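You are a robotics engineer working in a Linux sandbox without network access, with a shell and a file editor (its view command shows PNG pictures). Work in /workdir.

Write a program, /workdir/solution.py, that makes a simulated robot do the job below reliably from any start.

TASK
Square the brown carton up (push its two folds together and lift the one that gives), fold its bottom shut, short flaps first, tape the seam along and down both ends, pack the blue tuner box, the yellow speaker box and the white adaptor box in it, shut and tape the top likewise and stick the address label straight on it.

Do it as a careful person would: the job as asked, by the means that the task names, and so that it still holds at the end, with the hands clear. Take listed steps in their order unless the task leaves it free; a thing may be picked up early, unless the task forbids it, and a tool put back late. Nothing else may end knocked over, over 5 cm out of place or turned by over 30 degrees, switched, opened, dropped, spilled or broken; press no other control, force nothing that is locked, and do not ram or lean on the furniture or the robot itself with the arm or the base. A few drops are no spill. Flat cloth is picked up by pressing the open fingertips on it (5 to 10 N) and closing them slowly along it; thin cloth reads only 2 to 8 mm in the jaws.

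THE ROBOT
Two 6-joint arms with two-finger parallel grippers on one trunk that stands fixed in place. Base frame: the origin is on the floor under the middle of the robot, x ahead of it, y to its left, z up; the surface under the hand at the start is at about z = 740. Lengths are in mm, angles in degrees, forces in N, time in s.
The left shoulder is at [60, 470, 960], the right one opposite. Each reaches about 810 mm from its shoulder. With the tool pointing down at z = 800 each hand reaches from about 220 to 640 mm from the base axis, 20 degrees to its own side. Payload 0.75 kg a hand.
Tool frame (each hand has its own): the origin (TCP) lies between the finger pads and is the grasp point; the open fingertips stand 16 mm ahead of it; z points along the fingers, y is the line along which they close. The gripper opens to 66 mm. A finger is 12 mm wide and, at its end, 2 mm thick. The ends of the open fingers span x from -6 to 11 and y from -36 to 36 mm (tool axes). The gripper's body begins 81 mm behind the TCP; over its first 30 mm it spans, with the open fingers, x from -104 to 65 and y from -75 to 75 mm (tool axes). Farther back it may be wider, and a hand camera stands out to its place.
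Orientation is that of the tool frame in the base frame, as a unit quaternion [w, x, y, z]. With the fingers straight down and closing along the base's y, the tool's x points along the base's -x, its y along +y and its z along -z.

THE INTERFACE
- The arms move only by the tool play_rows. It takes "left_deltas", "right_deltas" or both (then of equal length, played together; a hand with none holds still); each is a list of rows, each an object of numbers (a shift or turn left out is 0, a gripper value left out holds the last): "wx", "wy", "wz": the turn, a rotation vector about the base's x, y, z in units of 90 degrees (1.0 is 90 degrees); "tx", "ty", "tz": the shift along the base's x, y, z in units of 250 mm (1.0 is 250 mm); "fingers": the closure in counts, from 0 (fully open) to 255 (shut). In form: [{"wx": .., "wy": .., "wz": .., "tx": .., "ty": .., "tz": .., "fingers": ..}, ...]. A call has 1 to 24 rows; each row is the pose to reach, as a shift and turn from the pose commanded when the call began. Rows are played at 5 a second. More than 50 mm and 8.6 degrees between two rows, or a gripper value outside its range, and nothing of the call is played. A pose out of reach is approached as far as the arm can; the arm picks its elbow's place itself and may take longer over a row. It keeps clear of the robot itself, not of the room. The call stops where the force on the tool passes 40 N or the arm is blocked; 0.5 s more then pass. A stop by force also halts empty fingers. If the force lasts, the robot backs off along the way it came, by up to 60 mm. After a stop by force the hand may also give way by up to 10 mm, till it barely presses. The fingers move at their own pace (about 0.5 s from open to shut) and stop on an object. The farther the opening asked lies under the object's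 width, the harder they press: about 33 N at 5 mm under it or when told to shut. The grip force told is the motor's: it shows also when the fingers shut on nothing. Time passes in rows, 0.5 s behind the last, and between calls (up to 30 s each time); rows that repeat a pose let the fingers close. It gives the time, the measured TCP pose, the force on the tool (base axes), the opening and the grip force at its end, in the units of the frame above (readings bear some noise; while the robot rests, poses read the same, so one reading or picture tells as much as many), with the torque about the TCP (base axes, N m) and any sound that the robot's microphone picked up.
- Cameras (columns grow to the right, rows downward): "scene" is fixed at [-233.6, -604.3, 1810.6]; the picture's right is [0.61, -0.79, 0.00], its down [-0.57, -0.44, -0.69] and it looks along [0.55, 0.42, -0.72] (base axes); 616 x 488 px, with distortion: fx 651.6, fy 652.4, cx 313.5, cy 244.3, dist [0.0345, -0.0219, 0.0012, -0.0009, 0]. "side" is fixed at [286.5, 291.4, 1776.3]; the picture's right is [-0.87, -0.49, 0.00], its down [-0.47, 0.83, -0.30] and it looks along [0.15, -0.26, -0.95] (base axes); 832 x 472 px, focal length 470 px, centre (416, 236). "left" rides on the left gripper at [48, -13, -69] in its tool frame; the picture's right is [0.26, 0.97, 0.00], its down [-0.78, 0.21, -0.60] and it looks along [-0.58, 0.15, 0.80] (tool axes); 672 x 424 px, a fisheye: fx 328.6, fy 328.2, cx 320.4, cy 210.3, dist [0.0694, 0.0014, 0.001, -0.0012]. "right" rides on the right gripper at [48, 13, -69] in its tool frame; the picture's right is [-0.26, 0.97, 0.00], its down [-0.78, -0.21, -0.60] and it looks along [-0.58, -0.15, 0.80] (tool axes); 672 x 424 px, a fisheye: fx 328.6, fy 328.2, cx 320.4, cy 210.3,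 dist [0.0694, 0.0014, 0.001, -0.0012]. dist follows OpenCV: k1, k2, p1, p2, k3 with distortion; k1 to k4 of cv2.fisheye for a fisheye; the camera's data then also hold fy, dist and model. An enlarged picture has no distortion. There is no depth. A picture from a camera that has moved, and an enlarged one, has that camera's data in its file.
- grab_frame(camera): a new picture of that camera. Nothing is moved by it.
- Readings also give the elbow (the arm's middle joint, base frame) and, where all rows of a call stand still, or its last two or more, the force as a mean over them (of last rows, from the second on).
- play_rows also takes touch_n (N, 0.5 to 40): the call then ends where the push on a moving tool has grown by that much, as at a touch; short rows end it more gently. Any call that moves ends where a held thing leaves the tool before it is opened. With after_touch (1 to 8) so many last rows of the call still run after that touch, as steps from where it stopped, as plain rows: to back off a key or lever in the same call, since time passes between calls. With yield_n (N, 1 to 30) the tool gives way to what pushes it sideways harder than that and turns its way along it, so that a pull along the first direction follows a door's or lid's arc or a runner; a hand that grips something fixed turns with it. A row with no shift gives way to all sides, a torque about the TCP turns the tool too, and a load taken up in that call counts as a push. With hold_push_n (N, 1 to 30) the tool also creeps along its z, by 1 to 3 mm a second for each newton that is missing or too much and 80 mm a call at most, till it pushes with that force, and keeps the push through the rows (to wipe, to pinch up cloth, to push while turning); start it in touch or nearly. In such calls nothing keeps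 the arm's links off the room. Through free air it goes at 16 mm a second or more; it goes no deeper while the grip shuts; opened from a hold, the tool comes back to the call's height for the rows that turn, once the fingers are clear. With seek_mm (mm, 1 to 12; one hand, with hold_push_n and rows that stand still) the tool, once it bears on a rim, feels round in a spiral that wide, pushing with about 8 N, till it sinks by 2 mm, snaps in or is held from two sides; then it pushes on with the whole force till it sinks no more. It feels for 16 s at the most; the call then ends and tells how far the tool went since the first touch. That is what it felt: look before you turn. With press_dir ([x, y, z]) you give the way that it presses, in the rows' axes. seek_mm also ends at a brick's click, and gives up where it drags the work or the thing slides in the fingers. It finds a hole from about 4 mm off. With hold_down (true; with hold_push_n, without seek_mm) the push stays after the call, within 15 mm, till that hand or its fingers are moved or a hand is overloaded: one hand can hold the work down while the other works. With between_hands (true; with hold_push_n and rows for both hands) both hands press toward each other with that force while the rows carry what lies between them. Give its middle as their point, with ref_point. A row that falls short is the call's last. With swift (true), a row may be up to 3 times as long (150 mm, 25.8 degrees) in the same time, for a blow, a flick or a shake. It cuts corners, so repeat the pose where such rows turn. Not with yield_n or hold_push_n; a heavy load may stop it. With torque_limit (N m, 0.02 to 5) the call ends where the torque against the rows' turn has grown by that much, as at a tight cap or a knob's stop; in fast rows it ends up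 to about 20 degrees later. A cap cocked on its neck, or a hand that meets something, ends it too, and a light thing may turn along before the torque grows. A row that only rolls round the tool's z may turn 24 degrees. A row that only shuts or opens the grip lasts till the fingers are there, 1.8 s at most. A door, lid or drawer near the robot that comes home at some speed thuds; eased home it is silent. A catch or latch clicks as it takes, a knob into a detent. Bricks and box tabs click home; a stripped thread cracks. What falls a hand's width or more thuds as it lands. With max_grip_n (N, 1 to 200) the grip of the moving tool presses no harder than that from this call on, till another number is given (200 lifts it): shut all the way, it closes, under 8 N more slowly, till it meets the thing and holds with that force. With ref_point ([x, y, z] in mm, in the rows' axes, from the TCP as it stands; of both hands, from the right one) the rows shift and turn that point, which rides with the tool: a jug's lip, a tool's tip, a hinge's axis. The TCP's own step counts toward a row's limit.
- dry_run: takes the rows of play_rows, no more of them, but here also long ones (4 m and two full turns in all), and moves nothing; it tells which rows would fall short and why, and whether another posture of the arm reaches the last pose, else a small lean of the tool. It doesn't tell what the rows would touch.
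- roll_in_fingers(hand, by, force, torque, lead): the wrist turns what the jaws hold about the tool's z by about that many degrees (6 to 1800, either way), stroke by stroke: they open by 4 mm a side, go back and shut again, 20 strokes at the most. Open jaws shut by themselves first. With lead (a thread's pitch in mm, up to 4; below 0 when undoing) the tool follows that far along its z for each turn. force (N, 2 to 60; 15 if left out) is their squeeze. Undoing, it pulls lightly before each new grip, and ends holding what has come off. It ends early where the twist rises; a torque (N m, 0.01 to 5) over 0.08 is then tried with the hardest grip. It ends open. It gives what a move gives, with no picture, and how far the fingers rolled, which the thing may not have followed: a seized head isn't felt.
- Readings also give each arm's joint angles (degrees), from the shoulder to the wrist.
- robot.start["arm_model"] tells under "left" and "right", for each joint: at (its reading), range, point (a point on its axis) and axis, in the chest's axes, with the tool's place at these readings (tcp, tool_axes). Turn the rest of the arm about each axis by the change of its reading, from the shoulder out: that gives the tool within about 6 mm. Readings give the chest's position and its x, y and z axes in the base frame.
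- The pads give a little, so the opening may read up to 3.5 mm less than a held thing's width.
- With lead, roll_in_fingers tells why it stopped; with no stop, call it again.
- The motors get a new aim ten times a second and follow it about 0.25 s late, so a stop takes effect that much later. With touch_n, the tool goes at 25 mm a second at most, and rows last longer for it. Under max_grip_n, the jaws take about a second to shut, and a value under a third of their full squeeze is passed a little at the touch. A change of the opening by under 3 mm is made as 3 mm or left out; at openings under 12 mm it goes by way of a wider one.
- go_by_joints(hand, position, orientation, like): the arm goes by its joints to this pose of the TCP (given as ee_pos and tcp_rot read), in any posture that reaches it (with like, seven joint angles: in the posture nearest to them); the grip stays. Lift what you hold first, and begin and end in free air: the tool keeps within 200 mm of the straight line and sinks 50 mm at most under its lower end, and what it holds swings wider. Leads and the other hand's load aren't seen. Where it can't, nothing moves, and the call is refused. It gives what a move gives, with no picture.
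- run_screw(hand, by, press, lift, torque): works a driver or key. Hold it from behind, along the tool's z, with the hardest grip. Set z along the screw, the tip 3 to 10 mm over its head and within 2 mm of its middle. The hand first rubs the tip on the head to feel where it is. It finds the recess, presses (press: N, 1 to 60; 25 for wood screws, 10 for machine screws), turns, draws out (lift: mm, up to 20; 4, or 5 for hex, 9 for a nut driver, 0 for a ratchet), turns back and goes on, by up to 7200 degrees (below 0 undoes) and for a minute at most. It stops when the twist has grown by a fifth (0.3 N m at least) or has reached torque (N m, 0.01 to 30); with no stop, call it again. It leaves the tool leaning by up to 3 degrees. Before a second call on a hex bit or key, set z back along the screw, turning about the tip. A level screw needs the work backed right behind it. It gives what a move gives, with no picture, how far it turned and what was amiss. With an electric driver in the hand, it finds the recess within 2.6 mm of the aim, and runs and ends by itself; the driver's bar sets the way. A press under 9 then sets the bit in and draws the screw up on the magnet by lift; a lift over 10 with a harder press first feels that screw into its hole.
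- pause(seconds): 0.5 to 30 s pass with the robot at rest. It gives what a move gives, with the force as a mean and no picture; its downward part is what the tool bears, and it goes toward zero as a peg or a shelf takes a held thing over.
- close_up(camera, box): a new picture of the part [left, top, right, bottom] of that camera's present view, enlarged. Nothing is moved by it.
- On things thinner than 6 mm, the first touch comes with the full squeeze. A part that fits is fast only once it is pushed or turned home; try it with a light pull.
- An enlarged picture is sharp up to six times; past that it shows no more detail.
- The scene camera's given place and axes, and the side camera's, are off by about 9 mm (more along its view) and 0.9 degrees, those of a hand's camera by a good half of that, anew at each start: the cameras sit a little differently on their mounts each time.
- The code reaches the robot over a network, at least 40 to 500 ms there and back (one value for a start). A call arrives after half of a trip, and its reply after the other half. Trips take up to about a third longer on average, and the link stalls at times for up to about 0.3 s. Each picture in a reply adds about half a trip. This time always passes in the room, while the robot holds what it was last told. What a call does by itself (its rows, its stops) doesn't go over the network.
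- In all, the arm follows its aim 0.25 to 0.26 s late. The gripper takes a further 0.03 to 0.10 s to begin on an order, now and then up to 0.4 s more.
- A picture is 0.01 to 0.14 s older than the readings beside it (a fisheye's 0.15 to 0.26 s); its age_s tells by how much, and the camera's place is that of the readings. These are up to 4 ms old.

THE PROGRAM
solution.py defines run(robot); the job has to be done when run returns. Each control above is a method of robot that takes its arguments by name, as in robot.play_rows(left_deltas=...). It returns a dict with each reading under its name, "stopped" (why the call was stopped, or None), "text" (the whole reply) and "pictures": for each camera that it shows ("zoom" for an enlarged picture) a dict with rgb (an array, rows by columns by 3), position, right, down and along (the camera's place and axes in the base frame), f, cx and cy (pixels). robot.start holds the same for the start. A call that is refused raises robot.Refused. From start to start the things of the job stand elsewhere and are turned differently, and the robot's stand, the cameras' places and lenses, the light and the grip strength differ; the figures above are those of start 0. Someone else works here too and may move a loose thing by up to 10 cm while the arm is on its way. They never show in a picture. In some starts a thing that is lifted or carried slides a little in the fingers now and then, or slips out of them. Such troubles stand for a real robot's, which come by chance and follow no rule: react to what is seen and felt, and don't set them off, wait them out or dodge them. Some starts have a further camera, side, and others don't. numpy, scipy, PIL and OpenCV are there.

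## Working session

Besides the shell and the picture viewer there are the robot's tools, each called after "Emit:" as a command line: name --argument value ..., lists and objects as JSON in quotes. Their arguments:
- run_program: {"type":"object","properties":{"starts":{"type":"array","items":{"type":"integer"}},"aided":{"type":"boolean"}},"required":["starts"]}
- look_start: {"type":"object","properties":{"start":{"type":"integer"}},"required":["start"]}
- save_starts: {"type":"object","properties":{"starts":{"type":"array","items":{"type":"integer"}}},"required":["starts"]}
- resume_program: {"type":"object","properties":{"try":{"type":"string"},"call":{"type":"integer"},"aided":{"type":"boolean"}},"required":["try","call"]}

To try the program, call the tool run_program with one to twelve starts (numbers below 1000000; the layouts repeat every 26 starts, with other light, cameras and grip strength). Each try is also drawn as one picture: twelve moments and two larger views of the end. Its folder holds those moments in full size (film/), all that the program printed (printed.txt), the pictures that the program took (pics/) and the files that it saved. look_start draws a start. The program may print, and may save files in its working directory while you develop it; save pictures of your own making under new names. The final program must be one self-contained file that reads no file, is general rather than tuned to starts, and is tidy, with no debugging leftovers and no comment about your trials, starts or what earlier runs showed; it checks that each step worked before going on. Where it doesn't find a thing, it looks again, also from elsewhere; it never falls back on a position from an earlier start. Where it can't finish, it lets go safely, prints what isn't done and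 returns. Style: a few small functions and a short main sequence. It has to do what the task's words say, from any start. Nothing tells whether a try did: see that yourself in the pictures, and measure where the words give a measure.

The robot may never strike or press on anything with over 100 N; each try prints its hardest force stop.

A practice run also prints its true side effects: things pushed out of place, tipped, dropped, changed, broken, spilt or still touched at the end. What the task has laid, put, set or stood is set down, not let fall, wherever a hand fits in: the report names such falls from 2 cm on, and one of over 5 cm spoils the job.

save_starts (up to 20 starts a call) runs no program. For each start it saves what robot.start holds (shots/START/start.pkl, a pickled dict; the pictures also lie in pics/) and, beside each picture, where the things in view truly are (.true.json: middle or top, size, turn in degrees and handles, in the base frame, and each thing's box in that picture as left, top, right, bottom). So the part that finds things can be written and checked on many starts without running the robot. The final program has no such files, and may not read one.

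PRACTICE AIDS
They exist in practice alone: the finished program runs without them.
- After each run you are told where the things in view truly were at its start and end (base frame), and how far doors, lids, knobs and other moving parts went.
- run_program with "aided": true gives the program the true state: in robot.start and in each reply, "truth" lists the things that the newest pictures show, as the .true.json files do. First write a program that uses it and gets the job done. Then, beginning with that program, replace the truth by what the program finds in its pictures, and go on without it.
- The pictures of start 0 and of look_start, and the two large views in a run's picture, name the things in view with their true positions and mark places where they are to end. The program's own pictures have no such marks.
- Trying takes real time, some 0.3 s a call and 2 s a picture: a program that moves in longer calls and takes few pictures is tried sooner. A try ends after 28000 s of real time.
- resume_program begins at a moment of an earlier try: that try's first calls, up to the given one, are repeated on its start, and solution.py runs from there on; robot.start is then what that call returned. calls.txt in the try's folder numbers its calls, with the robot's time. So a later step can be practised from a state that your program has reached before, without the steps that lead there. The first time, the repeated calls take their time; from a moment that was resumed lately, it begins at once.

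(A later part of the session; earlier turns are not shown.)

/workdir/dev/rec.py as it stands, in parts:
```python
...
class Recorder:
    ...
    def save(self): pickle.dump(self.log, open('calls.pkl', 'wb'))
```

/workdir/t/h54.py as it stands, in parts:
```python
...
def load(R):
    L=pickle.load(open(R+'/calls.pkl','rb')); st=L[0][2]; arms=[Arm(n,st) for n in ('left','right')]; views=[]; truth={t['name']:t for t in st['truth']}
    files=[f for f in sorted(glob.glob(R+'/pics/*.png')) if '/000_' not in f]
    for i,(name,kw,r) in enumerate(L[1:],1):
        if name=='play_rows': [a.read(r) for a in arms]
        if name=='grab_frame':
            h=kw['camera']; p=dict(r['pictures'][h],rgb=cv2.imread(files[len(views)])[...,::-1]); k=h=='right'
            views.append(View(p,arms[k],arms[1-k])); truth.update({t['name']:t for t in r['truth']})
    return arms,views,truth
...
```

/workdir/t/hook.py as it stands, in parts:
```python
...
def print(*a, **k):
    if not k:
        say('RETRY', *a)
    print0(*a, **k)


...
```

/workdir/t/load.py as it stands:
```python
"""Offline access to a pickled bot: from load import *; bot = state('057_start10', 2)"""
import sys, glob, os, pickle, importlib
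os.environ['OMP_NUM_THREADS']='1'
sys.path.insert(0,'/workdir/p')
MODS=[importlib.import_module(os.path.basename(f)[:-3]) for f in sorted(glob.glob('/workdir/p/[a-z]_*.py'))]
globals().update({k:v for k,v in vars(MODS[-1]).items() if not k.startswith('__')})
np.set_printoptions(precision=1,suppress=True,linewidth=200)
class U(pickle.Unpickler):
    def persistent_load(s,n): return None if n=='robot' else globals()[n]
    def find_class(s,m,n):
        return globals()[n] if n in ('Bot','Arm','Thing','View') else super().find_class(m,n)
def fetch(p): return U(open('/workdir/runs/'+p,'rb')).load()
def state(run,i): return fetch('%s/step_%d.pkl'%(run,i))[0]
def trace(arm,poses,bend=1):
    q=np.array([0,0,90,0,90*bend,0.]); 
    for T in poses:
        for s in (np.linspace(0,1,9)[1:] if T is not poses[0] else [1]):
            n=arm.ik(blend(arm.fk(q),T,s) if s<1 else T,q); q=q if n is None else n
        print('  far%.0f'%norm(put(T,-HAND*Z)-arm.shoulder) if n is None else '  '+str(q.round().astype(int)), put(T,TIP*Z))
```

View /workdir/runs/087_start1005/film.png

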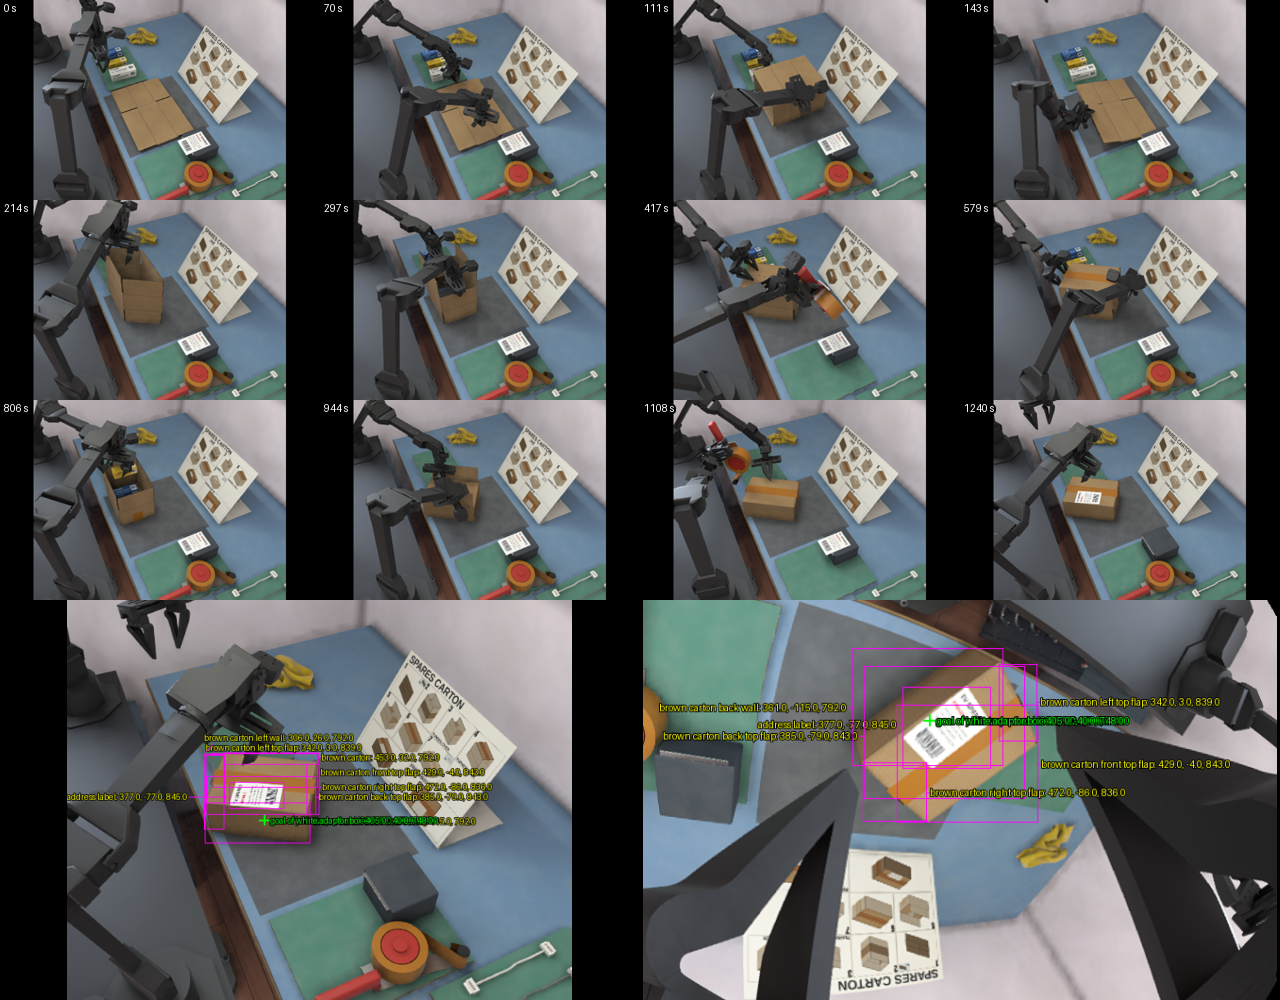

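```bash
cd /workdir && md5sum solution.py final_1650.py && ls runs | tail -20 && ls runs/087_start1000 runs/087_start1000/film && cat dev/mont.py
```

```text
69664d3797f00f586cccd791f724be2d  solution.py
69664d3797f00f586cccd791f724be2d  final_1650.py
086_start78
086_start79
086_start80
086_start81
086_start82
086_start83
086_start84
086_start85
087_start1000
087_start1001
087_start1002
087_start1003
087_start1004
087_start1005
087_start1006
087_start1007
087_start1008
087_start1009
087_start1010
087_start1011
runs/087_start1000:
calls.txt
film
film.png
pics
printed.txt
solution.py

runs/087_start1000/film:
00_0s.png
01_73s.png
02_117s.png
03_153s.png
04_217s.png
05_309s.png
06_431s.png
07_595s.png
08_819s.png
09_966s.png
10_1133s.png
11_1283s.png
#!/usr/bin/env python3
"""mont.py RUN pattern... [-c cols] [-s scale] -> /tmp/m.png"""
import sys, glob, os
from PIL import Image, ImageDraw
a=sys.argv[1:]; cols=3; sc=1.0; out='/tmp/m.png'
if '-c' in a: i=a.index('-c'); cols=int(a[i+1]); del a[i:i+2]
if '-s' in a: i=a.index('-s'); sc=float(a[i+1]); del a[i:i+2]
if '-o' in a: i=a.index('-o'); out=a[i+1]; del a[i:i+2]
run=a[0]
if run=='last': d=sorted(glob.glob('/workdir/runs/*'),key=lambda p:(int(os.path.basename(p).split('_')[0]),os.path.getmtime(p)))[-1]
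else: d=sorted(glob.glob(f'/workdir/runs/{run}*'))[-1]
fs=[]
for p in a[1:]:
    fs+=sorted(f for f in (glob.glob(f'{d}/pics/{p}*') or glob.glob(f'{d}/{p}*')) if f.endswith(('.png','.jpg')) and (not os.path.basename(f).startswith('000') or p.startswith('000')))
ims=[Image.open(f).convert('RGB') for f in fs]
ims=[i.resize((int(i.size[0]*sc),int(i.size[1]*sc)),Image.LANCZOS) for i in ims]
W=max(i.size[0] for i in ims);H=max(i.size[1] for i in ims); cols=min(cols,len(ims))
o=Image.new('RGB',(W*cols,H*((len(ims)+cols-1)//cols)))
for k,(i,f) in enumerate(zip(ims,fs)):
    ImageDraw.Draw(i).text((3,3),os.path.basename(f)[:-4],fill=(0,255,0)); o.paste(i,((k%cols)*W,(k//cols)*H))
o.save(out); print(d,len(fs),o.size)
```

```bash
cd /workdir && cat > /tmp/ends.py <<'E'
import sys,glob
from PIL import Image, ImageDraw
pat=sys.argv[1]; runs=sys.argv[2:]
ims=[]
for r in runs:
    f=sorted(glob.glob(f'/workdir/runs/{r}/film/{pat}*'))[0]
    i=Image.open(f).convert('RGB'); ImageDraw.Draw(i).text((3,3),r+' '+f.split('/')[-1],fill=(0,255,0)); ims.append(i)
print(ims[0].size)
W,H=ims[0].size; c=3
o=Image.new('RGB',(W*c,H*((len(ims)+c-1)//c)))
for k,i in enumerate(ims): o.paste(i,((k%c)*W,(k//c)*H))
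o.save('/tmp/m.png'); print(o.size)
E
python3 /tmp/ends.py 11_ 087_start1000 087_start1001 087_start1002 087_start1003 087_start1004 087_start1006; cat runs/087_start1000/printed.txt; ls runs/087_start1000/pics | grep png | tr '\n' ' '
```

```text
(640, 400)
(1920, 800)
The carton is packed, taped and labelled.
000_left.png 000_right.png 000_scene.png 000_side.png 002_left.png 003_right.png 007_left.png 008_right.png 012_left.png 013_right.png 016_left.png 017_right.png 020_left.png 021_right.png 023_left.png 024_right.png 035_left.png 036_right.png 059_left.png 060_right.png 078_left.png 079_right.png 099_left.png 100_right.png 119_left.png 120_right.png 131_left.png 132_right.png 148_left.png 149_right.png 161_left.png 162_right.png 177_left.png 178_right.png 185_right.png 187_right.png 190_right.png 204_left.png 206_left.png 208_left.png 210_left.png 213_left.png 222_left.png 265_left.png 266_right.png 278_left.png 279_right.png 301_left.png 302_right.png 325_left.png 326_right.png 329_left.png 330_right.png 332_left.png 336_left.png 345_right.png 352_left.png 355_left.png 357_left.png 368_right.png 374_left.png 377_left.png 387_right.png 394_left.png 395_right.png 404_left.png 405_right.png 419_left.png 420_right.png 431_left.png 432_right.png 456_right.png 459_right.png 461_right.png 464_right.png 476_left.png 478_left.png 481_left.png 483_left.png 486_left.png 494_left.png 536_left.png 537_right.png 539_right.png 565_left.png 566_right.png 569_left.png 570_right.png 
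```

View /tmp/m.png

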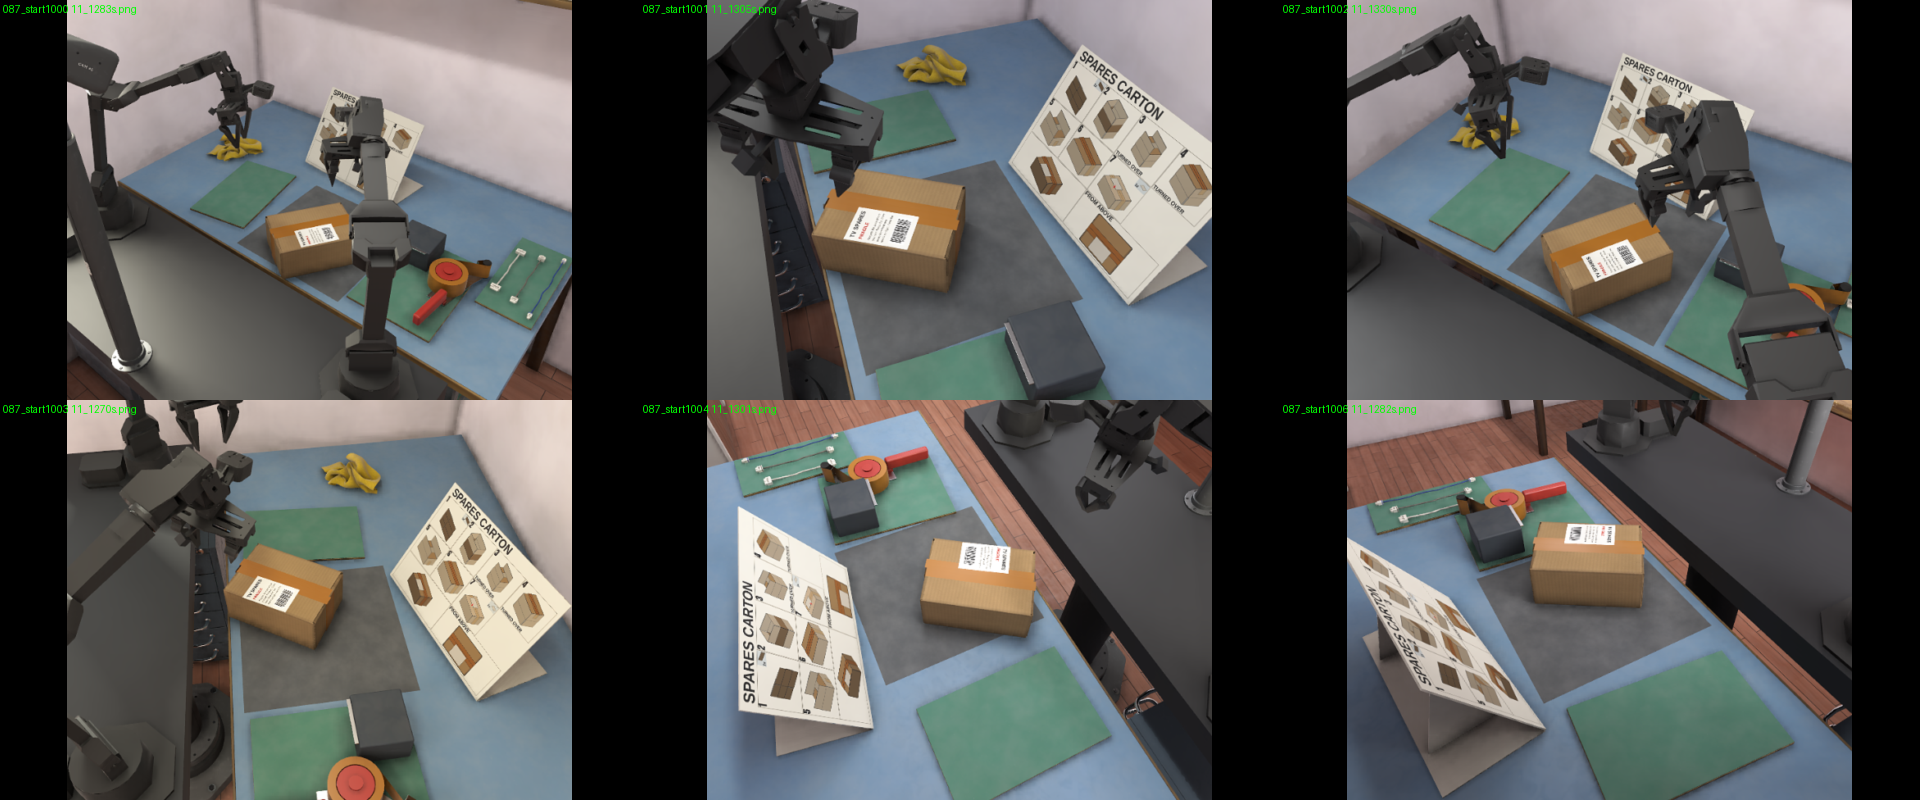

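```bash
cd /workdir && python3 /tmp/ends.py 11_ 087_start1007 087_start1008 087_start1009 087_start1010 087_start1011 087_start1005
```

```text
(640, 400)
(1920, 800)
```

View /tmp/m.png

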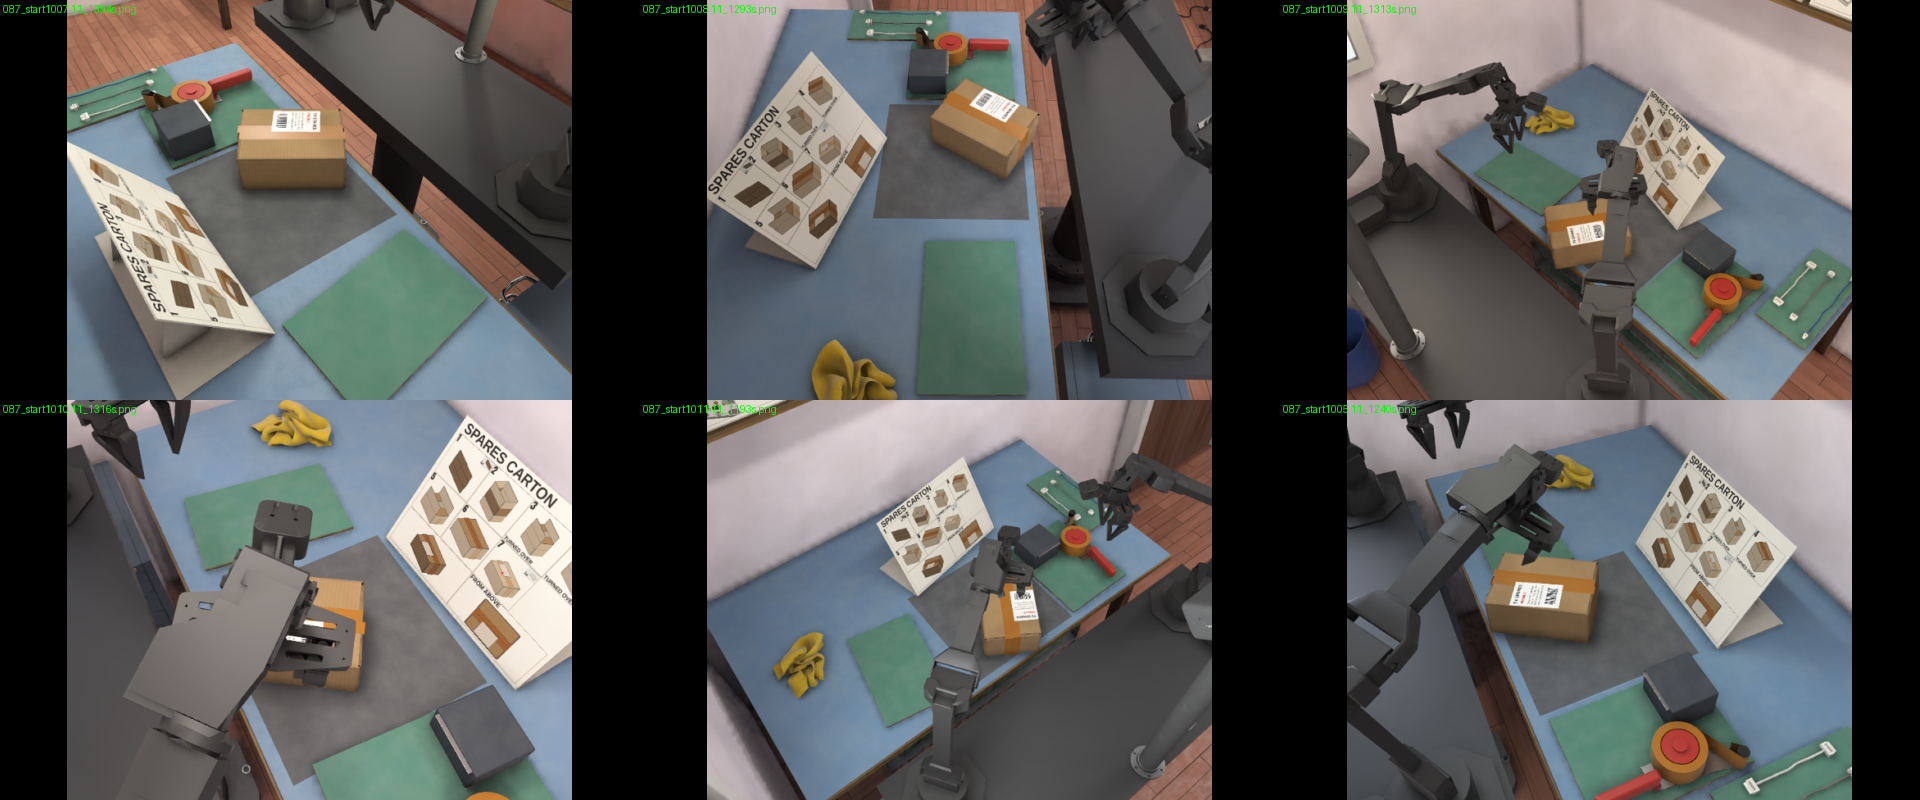

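```bash
cd /workdir && python3 dev/mont.py 087_start1010 '2[5-9]?_' '3[0-3]?_' '5[3-9]?_' '6??_' -c 4 -s .7; ls dev t | head -150 | tr '\n' ' '
```

```text
/workdir/runs/087_start1010 17 (1880, 1480)
dev: arm.py bot.py cal1.py cal2.py cal3.py cal4.py cal5.py cal6.py col1.py core.py dbg.py design.py e1.py e10.py e11.py e12.py e13.py e14.py e15.py e16.py e17.py e18.py e19.py e2.py e20.py e21.py e22.py e23.py e24.py e25.py e26.py e27.py e28.py e29.py e3.py e30.py e31.py e32.py e33.py e34.py e35.py e4.py e5.py e6.py e7.py e8.py e9.py f1.py f2.py fake.py fing1.py fing2.py fit1.py fit2.py fit3.py fit4.py fit5.py fit6.py fit7.py fit8.py kin.py lay1.py layouts.pkl mk.sh mont.py n1.py plot.py pnp.py pnp0.pkl pnp1.pkl pnp7.pkl rec.py see.py sh.sh show.sh steps.py t1.py v1.py  t: build.py cal2.py col.py ed.py ends.py fake.py gl.sh gunfit.py gunshow.py guntest.py gunview.py gv.py h54.py hook.py hyp.py load.py log.sh pv.py side.py sv.py tabs.py tabs2.py tapelog.sh th.py tones.py x.py x1.py x2.py x3.py 
```

View /tmp/m.png

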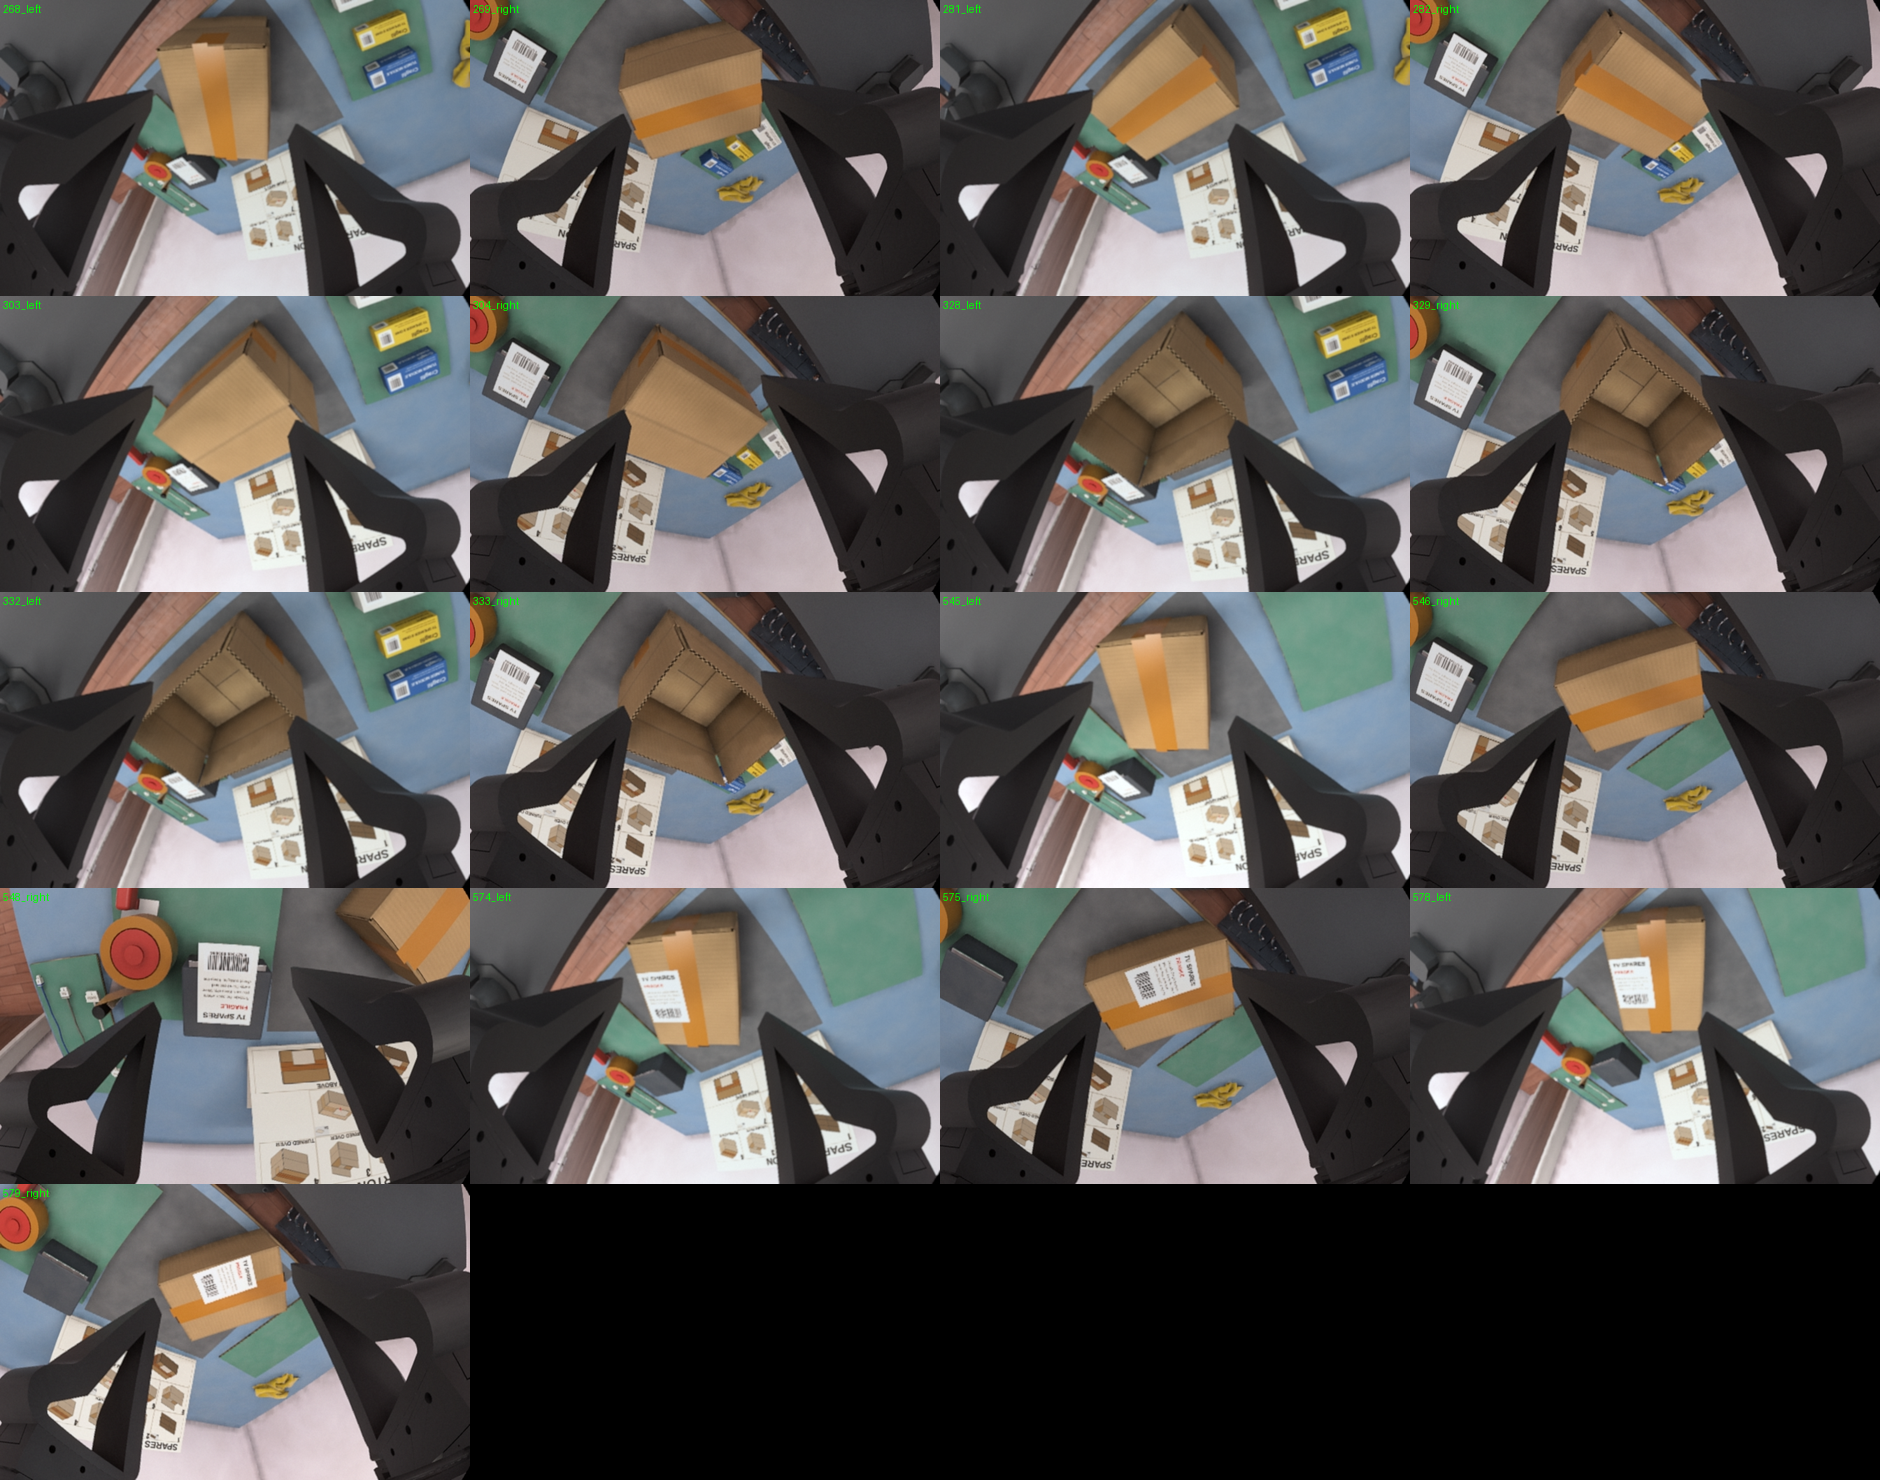

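```bash
cd /workdir && cat t/ends.py | head -60; echo ------; cat t/tabs2.py | head -60; echo -----; tail -50 runs/087_start1010/calls.txt | cut -c1-200; cat runs/087_start1010/pics/548_right.json; ls runs/087_start1010/pics/000*
```

```text
#!/usr/bin/env python3
"""ends.py RUN idx... -> /tmp/m.png : the peek after these steps for each start of a run"""
import sys, glob, os
from PIL import Image, ImageDraw
run, idx = sys.argv[1], [int(a) for a in sys.argv[2:]]
ds = sorted(glob.glob('/workdir/runs/%s*' % run))
W, H = 320, 240
cols = 4 if len(idx) < 3 else len(idx)
cells = []
for d in ds:
    ps = sorted(glob.glob(d + '/peek_*.jpg'))
    for i in idx:
        if i < len(ps):
            im = Image.open(ps[i]).convert('RGB'); w, h = im.size
            im = im.crop((w * .18, h * .15, w * .82, h * .85)).resize((W, H), Image.LANCZOS)
        else:
            im = Image.new('RGB', (W, H))
        ImageDraw.Draw(im).text((3, 3), '%s s%d' % (os.path.basename(d), i), fill=(0, 255, 0)); cells.append(im)
o = Image.new('RGB', (W * cols, H * -(-len(cells) // cols)))
for k, im in enumerate(cells):
    o.paste(im, (k % cols * W, k // cols * H))
o.save('/tmp/m.png'); print(o.size)
------
"""tabs2.py RUN... -> /tmp/m.png: end walls rectified, compact: bottom first/last end, top last end"""
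import sys; sys.path.insert(0,'/workdir/t')
from load import *
def rect(v, frame, way):
    view = View.__new__(View); view.lens, view.frame = v['lens'], v['frame']
    u, w = np.meshgrid(np.arange(-40, 40, 1.), np.arange(-8, 112, 1.))
    P = put(frame, np.stack([u, u * 0 + way * 124, TOP - w], -1))
    facing = unit(view.frame[:3, 3] - put(frame, [0, way * 124, 20])) @ frame[:3, 1] * way
    px = view.project(view.local(P))
    return facing * sample(v['clear'].astype(np.float32), px).mean(), sample(v['rgb'], px)
cells = []
for d in sorted(d for a in sys.argv[1:] for d in glob.glob('/workdir/runs/%s*' % a)):
    run = os.path.basename(d); steps = {int(l.split()[0]): int(l.split()[1]) for l in open(d + '/steps.txt')}
    finds = {int(f[-7:-4]): f for f in glob.glob(d + '/find_*.pkl')}
    row = []
    for a, b, ways in ((7, 8, (-1, 1)), (13, 15, (-1, 1))):
        fs = [fetch(run + '/find_%03d.pkl' % k) for k in sorted(finds) if a in steps and b in steps and steps[a] < k <= steps[b]]
        fs = [f for f in fs if f['after'].name == 'carton'][-2:]
        if a == 13 and os.path.exists(d + '/ends.pkl'): fs = [fetch(run + '/ends.pkl')]
        for way in ways:
            if not fs: row.append(np.zeros((120, 80, 3), np.uint8)); continue
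            s, im = max((rect(v, f['after'].frame, way) for f in fs for v in f['views']), key=lambda e: e[0])
            im = im.astype(float); m = np.median(np.r_[im[20:, :8], im[20:, -8:]], (0, 1))
            im = np.clip(128 + 330 * np.log((im + 5) / (m + 5)), 0, 255).astype(np.uint8)
            for mm in range(0, 81, 20): im[8 + mm, :8] = 255
            row.append(im)
    im = np.hstack(row + [np.zeros((120, 8, 3), np.uint8)]); cv2.putText(im, run, (20, 116), 0, .4, (0, 255, 0)); cells.append(im)
cells += [cells[0] * 0] * (-len(cells) % 4)
cv2.imwrite('/tmp/m.png', np.vstack([np.hstack(cells[i:i + 4]) for i in range(0, len(cells), 4)])[..., ::-1])
-----
474 1192.5 s play_rows
475 1195.7 s play_rows
476 1201.0 s play_rows
477 1202.7 s play_rows
478 1203.6 s play_rows
479 1205.5 s play_rows
480 1209.0 s play_rows
481 1213.2 s play_rows
482 1217.3 s play_rows
483 1219.2 s play_rows
484 1222.8 s play_rows
485 1226.3 s play_rows
486 1228.4 s play_rows
487 1230.3 s play_rows
488 1233.7 s play_rows
489 1238.5 s play_rows
490 1238.7 s grab_frame
491 1239.0 s grab_frame
492 1243.1 s play_rows
493 1243.3 s grab_frame
494 1247.7 s play_rows
495 1251.7 s play_rows
496 1255.6 s play_rows
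497 1257.5 s play_rows
498 1259.2 s play_rows
499 1261.0 s play_rows
500 1265.1 s play_rows
501 1268.7 s play_rows
502 1273.7 s play_rows
503 1278.4 s play_rows
504 1280.6 s play_rows
505 1283.9 s play_rows
506 1285.8 s play_rows
507 1288.0 s play_rows
508 1290.5 s play_rows
509 1293.8 s play_rows
510 1295.5 s play_rows
511 1297.5 s play_rows
512 1299.0 s play_rows
513 1300.9 s play_rows
514 1302.4 s play_rows
515 1305.3 s play_rows
516 1308.5 s play_rows
517 1311.2 s play_rows
518 1311.4 s grab_frame
519 1311.7 s grab_frame
520 1314.1 s play_rows
521 1315.7 s play_rows
522 1315.9 s grab_frame
523 1316.2 s grab_frame
{"position": [451.1, -351.6, 1102.2], "right": [0.0079, 1.0, 0.0051], "down": [0.8408, -0.0094, 0.5413], "along": [0.5413, -0.0, -0.8408], "f": 328.6, "cx": 320.4, "cy": 210.3, "fy": 328.2, "dist": [0.0694, 0.0014, 0.001, -0.0012], "model": "fisheye", "age_s": 0.203}runs/087_start1010/pics/000_left.json
runs/087_start1010/pics/000_left.png
runs/087_start1010/pics/000_right.json
runs/087_start1010/pics/000_right.png
runs/087_start1010/pics/000_scene.json
runs/087_start1010/pics/000_scene.png
runs/087_start1010/pics/000_side.json
runs/087_start1010/pics/000_side.png
```

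```bash
cd /workdir && cat > t/crops.py <<'E'
"""crops.py RUNPREFIX which -> /tmp/m.png : the carton enlarged in the hand pictures of unaided runs"""
import sys,glob,os,cv2,numpy as np
def brown(im):
    h=cv2.cvtColor(im,cv2.COLOR_BGR2HSV)
    m=((h[...,0]>9)&(h[...,0]<24)&(h[...,1]>70)&(h[...,2]>45)).astype(np.uint8)
    m=cv2.morphologyEx(m,cv2.MORPH_OPEN,np.ones((7,7)))
    n,l,s,c=cv2.connectedComponentsWithStats(m)
    best=max(range(1,n),key=lambda k:s[k,4]*np.exp(-((c[k,0]-320)**2+(c[k,1]-130)**2)/2/150**2))
    x,y,w,hh=s[best,:4]; return x+w/2,y+hh/2
def crop(f,size=260,out=320):
    im=cv2.imread(f); x,y=brown(im)
    c=cv2.getRectSubPix(im,(size,size),(float(x),float(y)))
    c=cv2.resize(c,(out,out),interpolation=cv2.INTER_CUBIC).astype(float)
    c=np.clip(255*(c/255)**.8,0,255).astype(np.uint8)
    cv2.putText(c,f.split('/')[-3][-4:]+' '+os.path.basename(f)[:-4],(3,12),0,.45,(0,255,0)); return c
cells=[]
for d in sorted(glob.glob('/workdir/runs/%s*'%sys.argv[1])):
    fs=sorted(f for f in glob.glob(d+'/pics/*.png') if not os.path.basename(f).startswith('000'))
    num=[int(os.path.basename(f)[:3]) for f in fs]
    gaps=[i for i in range(1,len(fs)) if num[i]-num[i-1]>=34 and fs[i].endswith('left.png')]
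    if sys.argv[2]=='bottom':
        i=gaps[0]; pick=fs[i+2:i+6][::1]; pick=[fs[i+2],fs[i+4],fs[i+5]]
    else:
        pick=[fs[-2],fs[-1]]
    print(os.path.basename(d),[num[i] for i in gaps],[os.path.basename(p) for p in pick])
    cells+=[crop(p) for p in pick]
cols=6; cells+=[cells[0]*0]*(-len(cells)%cols)
cv2.imwrite('/tmp/m.png',np.vstack([np.hstack(cells[i:i+cols]) for i in range(0,len(cells),cols)]))
E
python3 t/crops.py 087 bottom
```

```text
087_start1000 [265, 536] ['278_left.png', '301_left.png', '302_right.png']
087_start1001 [272, 545] ['285_left.png', '307_left.png', '308_right.png']
087_start1002 [273, 559] ['286_left.png', '309_left.png', '310_right.png']
087_start1003 [269, 548] ['282_left.png', '304_left.png', '305_right.png']
087_start1004 [266, 549] ['279_left.png', '302_left.png', '303_right.png']
087_start1005 [267, 544] ['280_left.png', '304_left.png', '305_right.png']
087_start1006 [283, 559] ['296_left.png', '319_left.png', '320_right.png']
087_start1007 [268, 550] ['281_left.png', '305_left.png', '306_right.png']
087_start1008 [267, 560] ['280_left.png', '305_left.png', '306_right.png']
087_start1009 [285, 575] ['298_left.png', '320_left.png', '321_right.png']
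087_start1010 [268, 545] ['281_left.png', '303_left.png', '304_right.png']
087_start1011 [265, 528] ['278_left.png', '301_left.png', '302_right.png']
```

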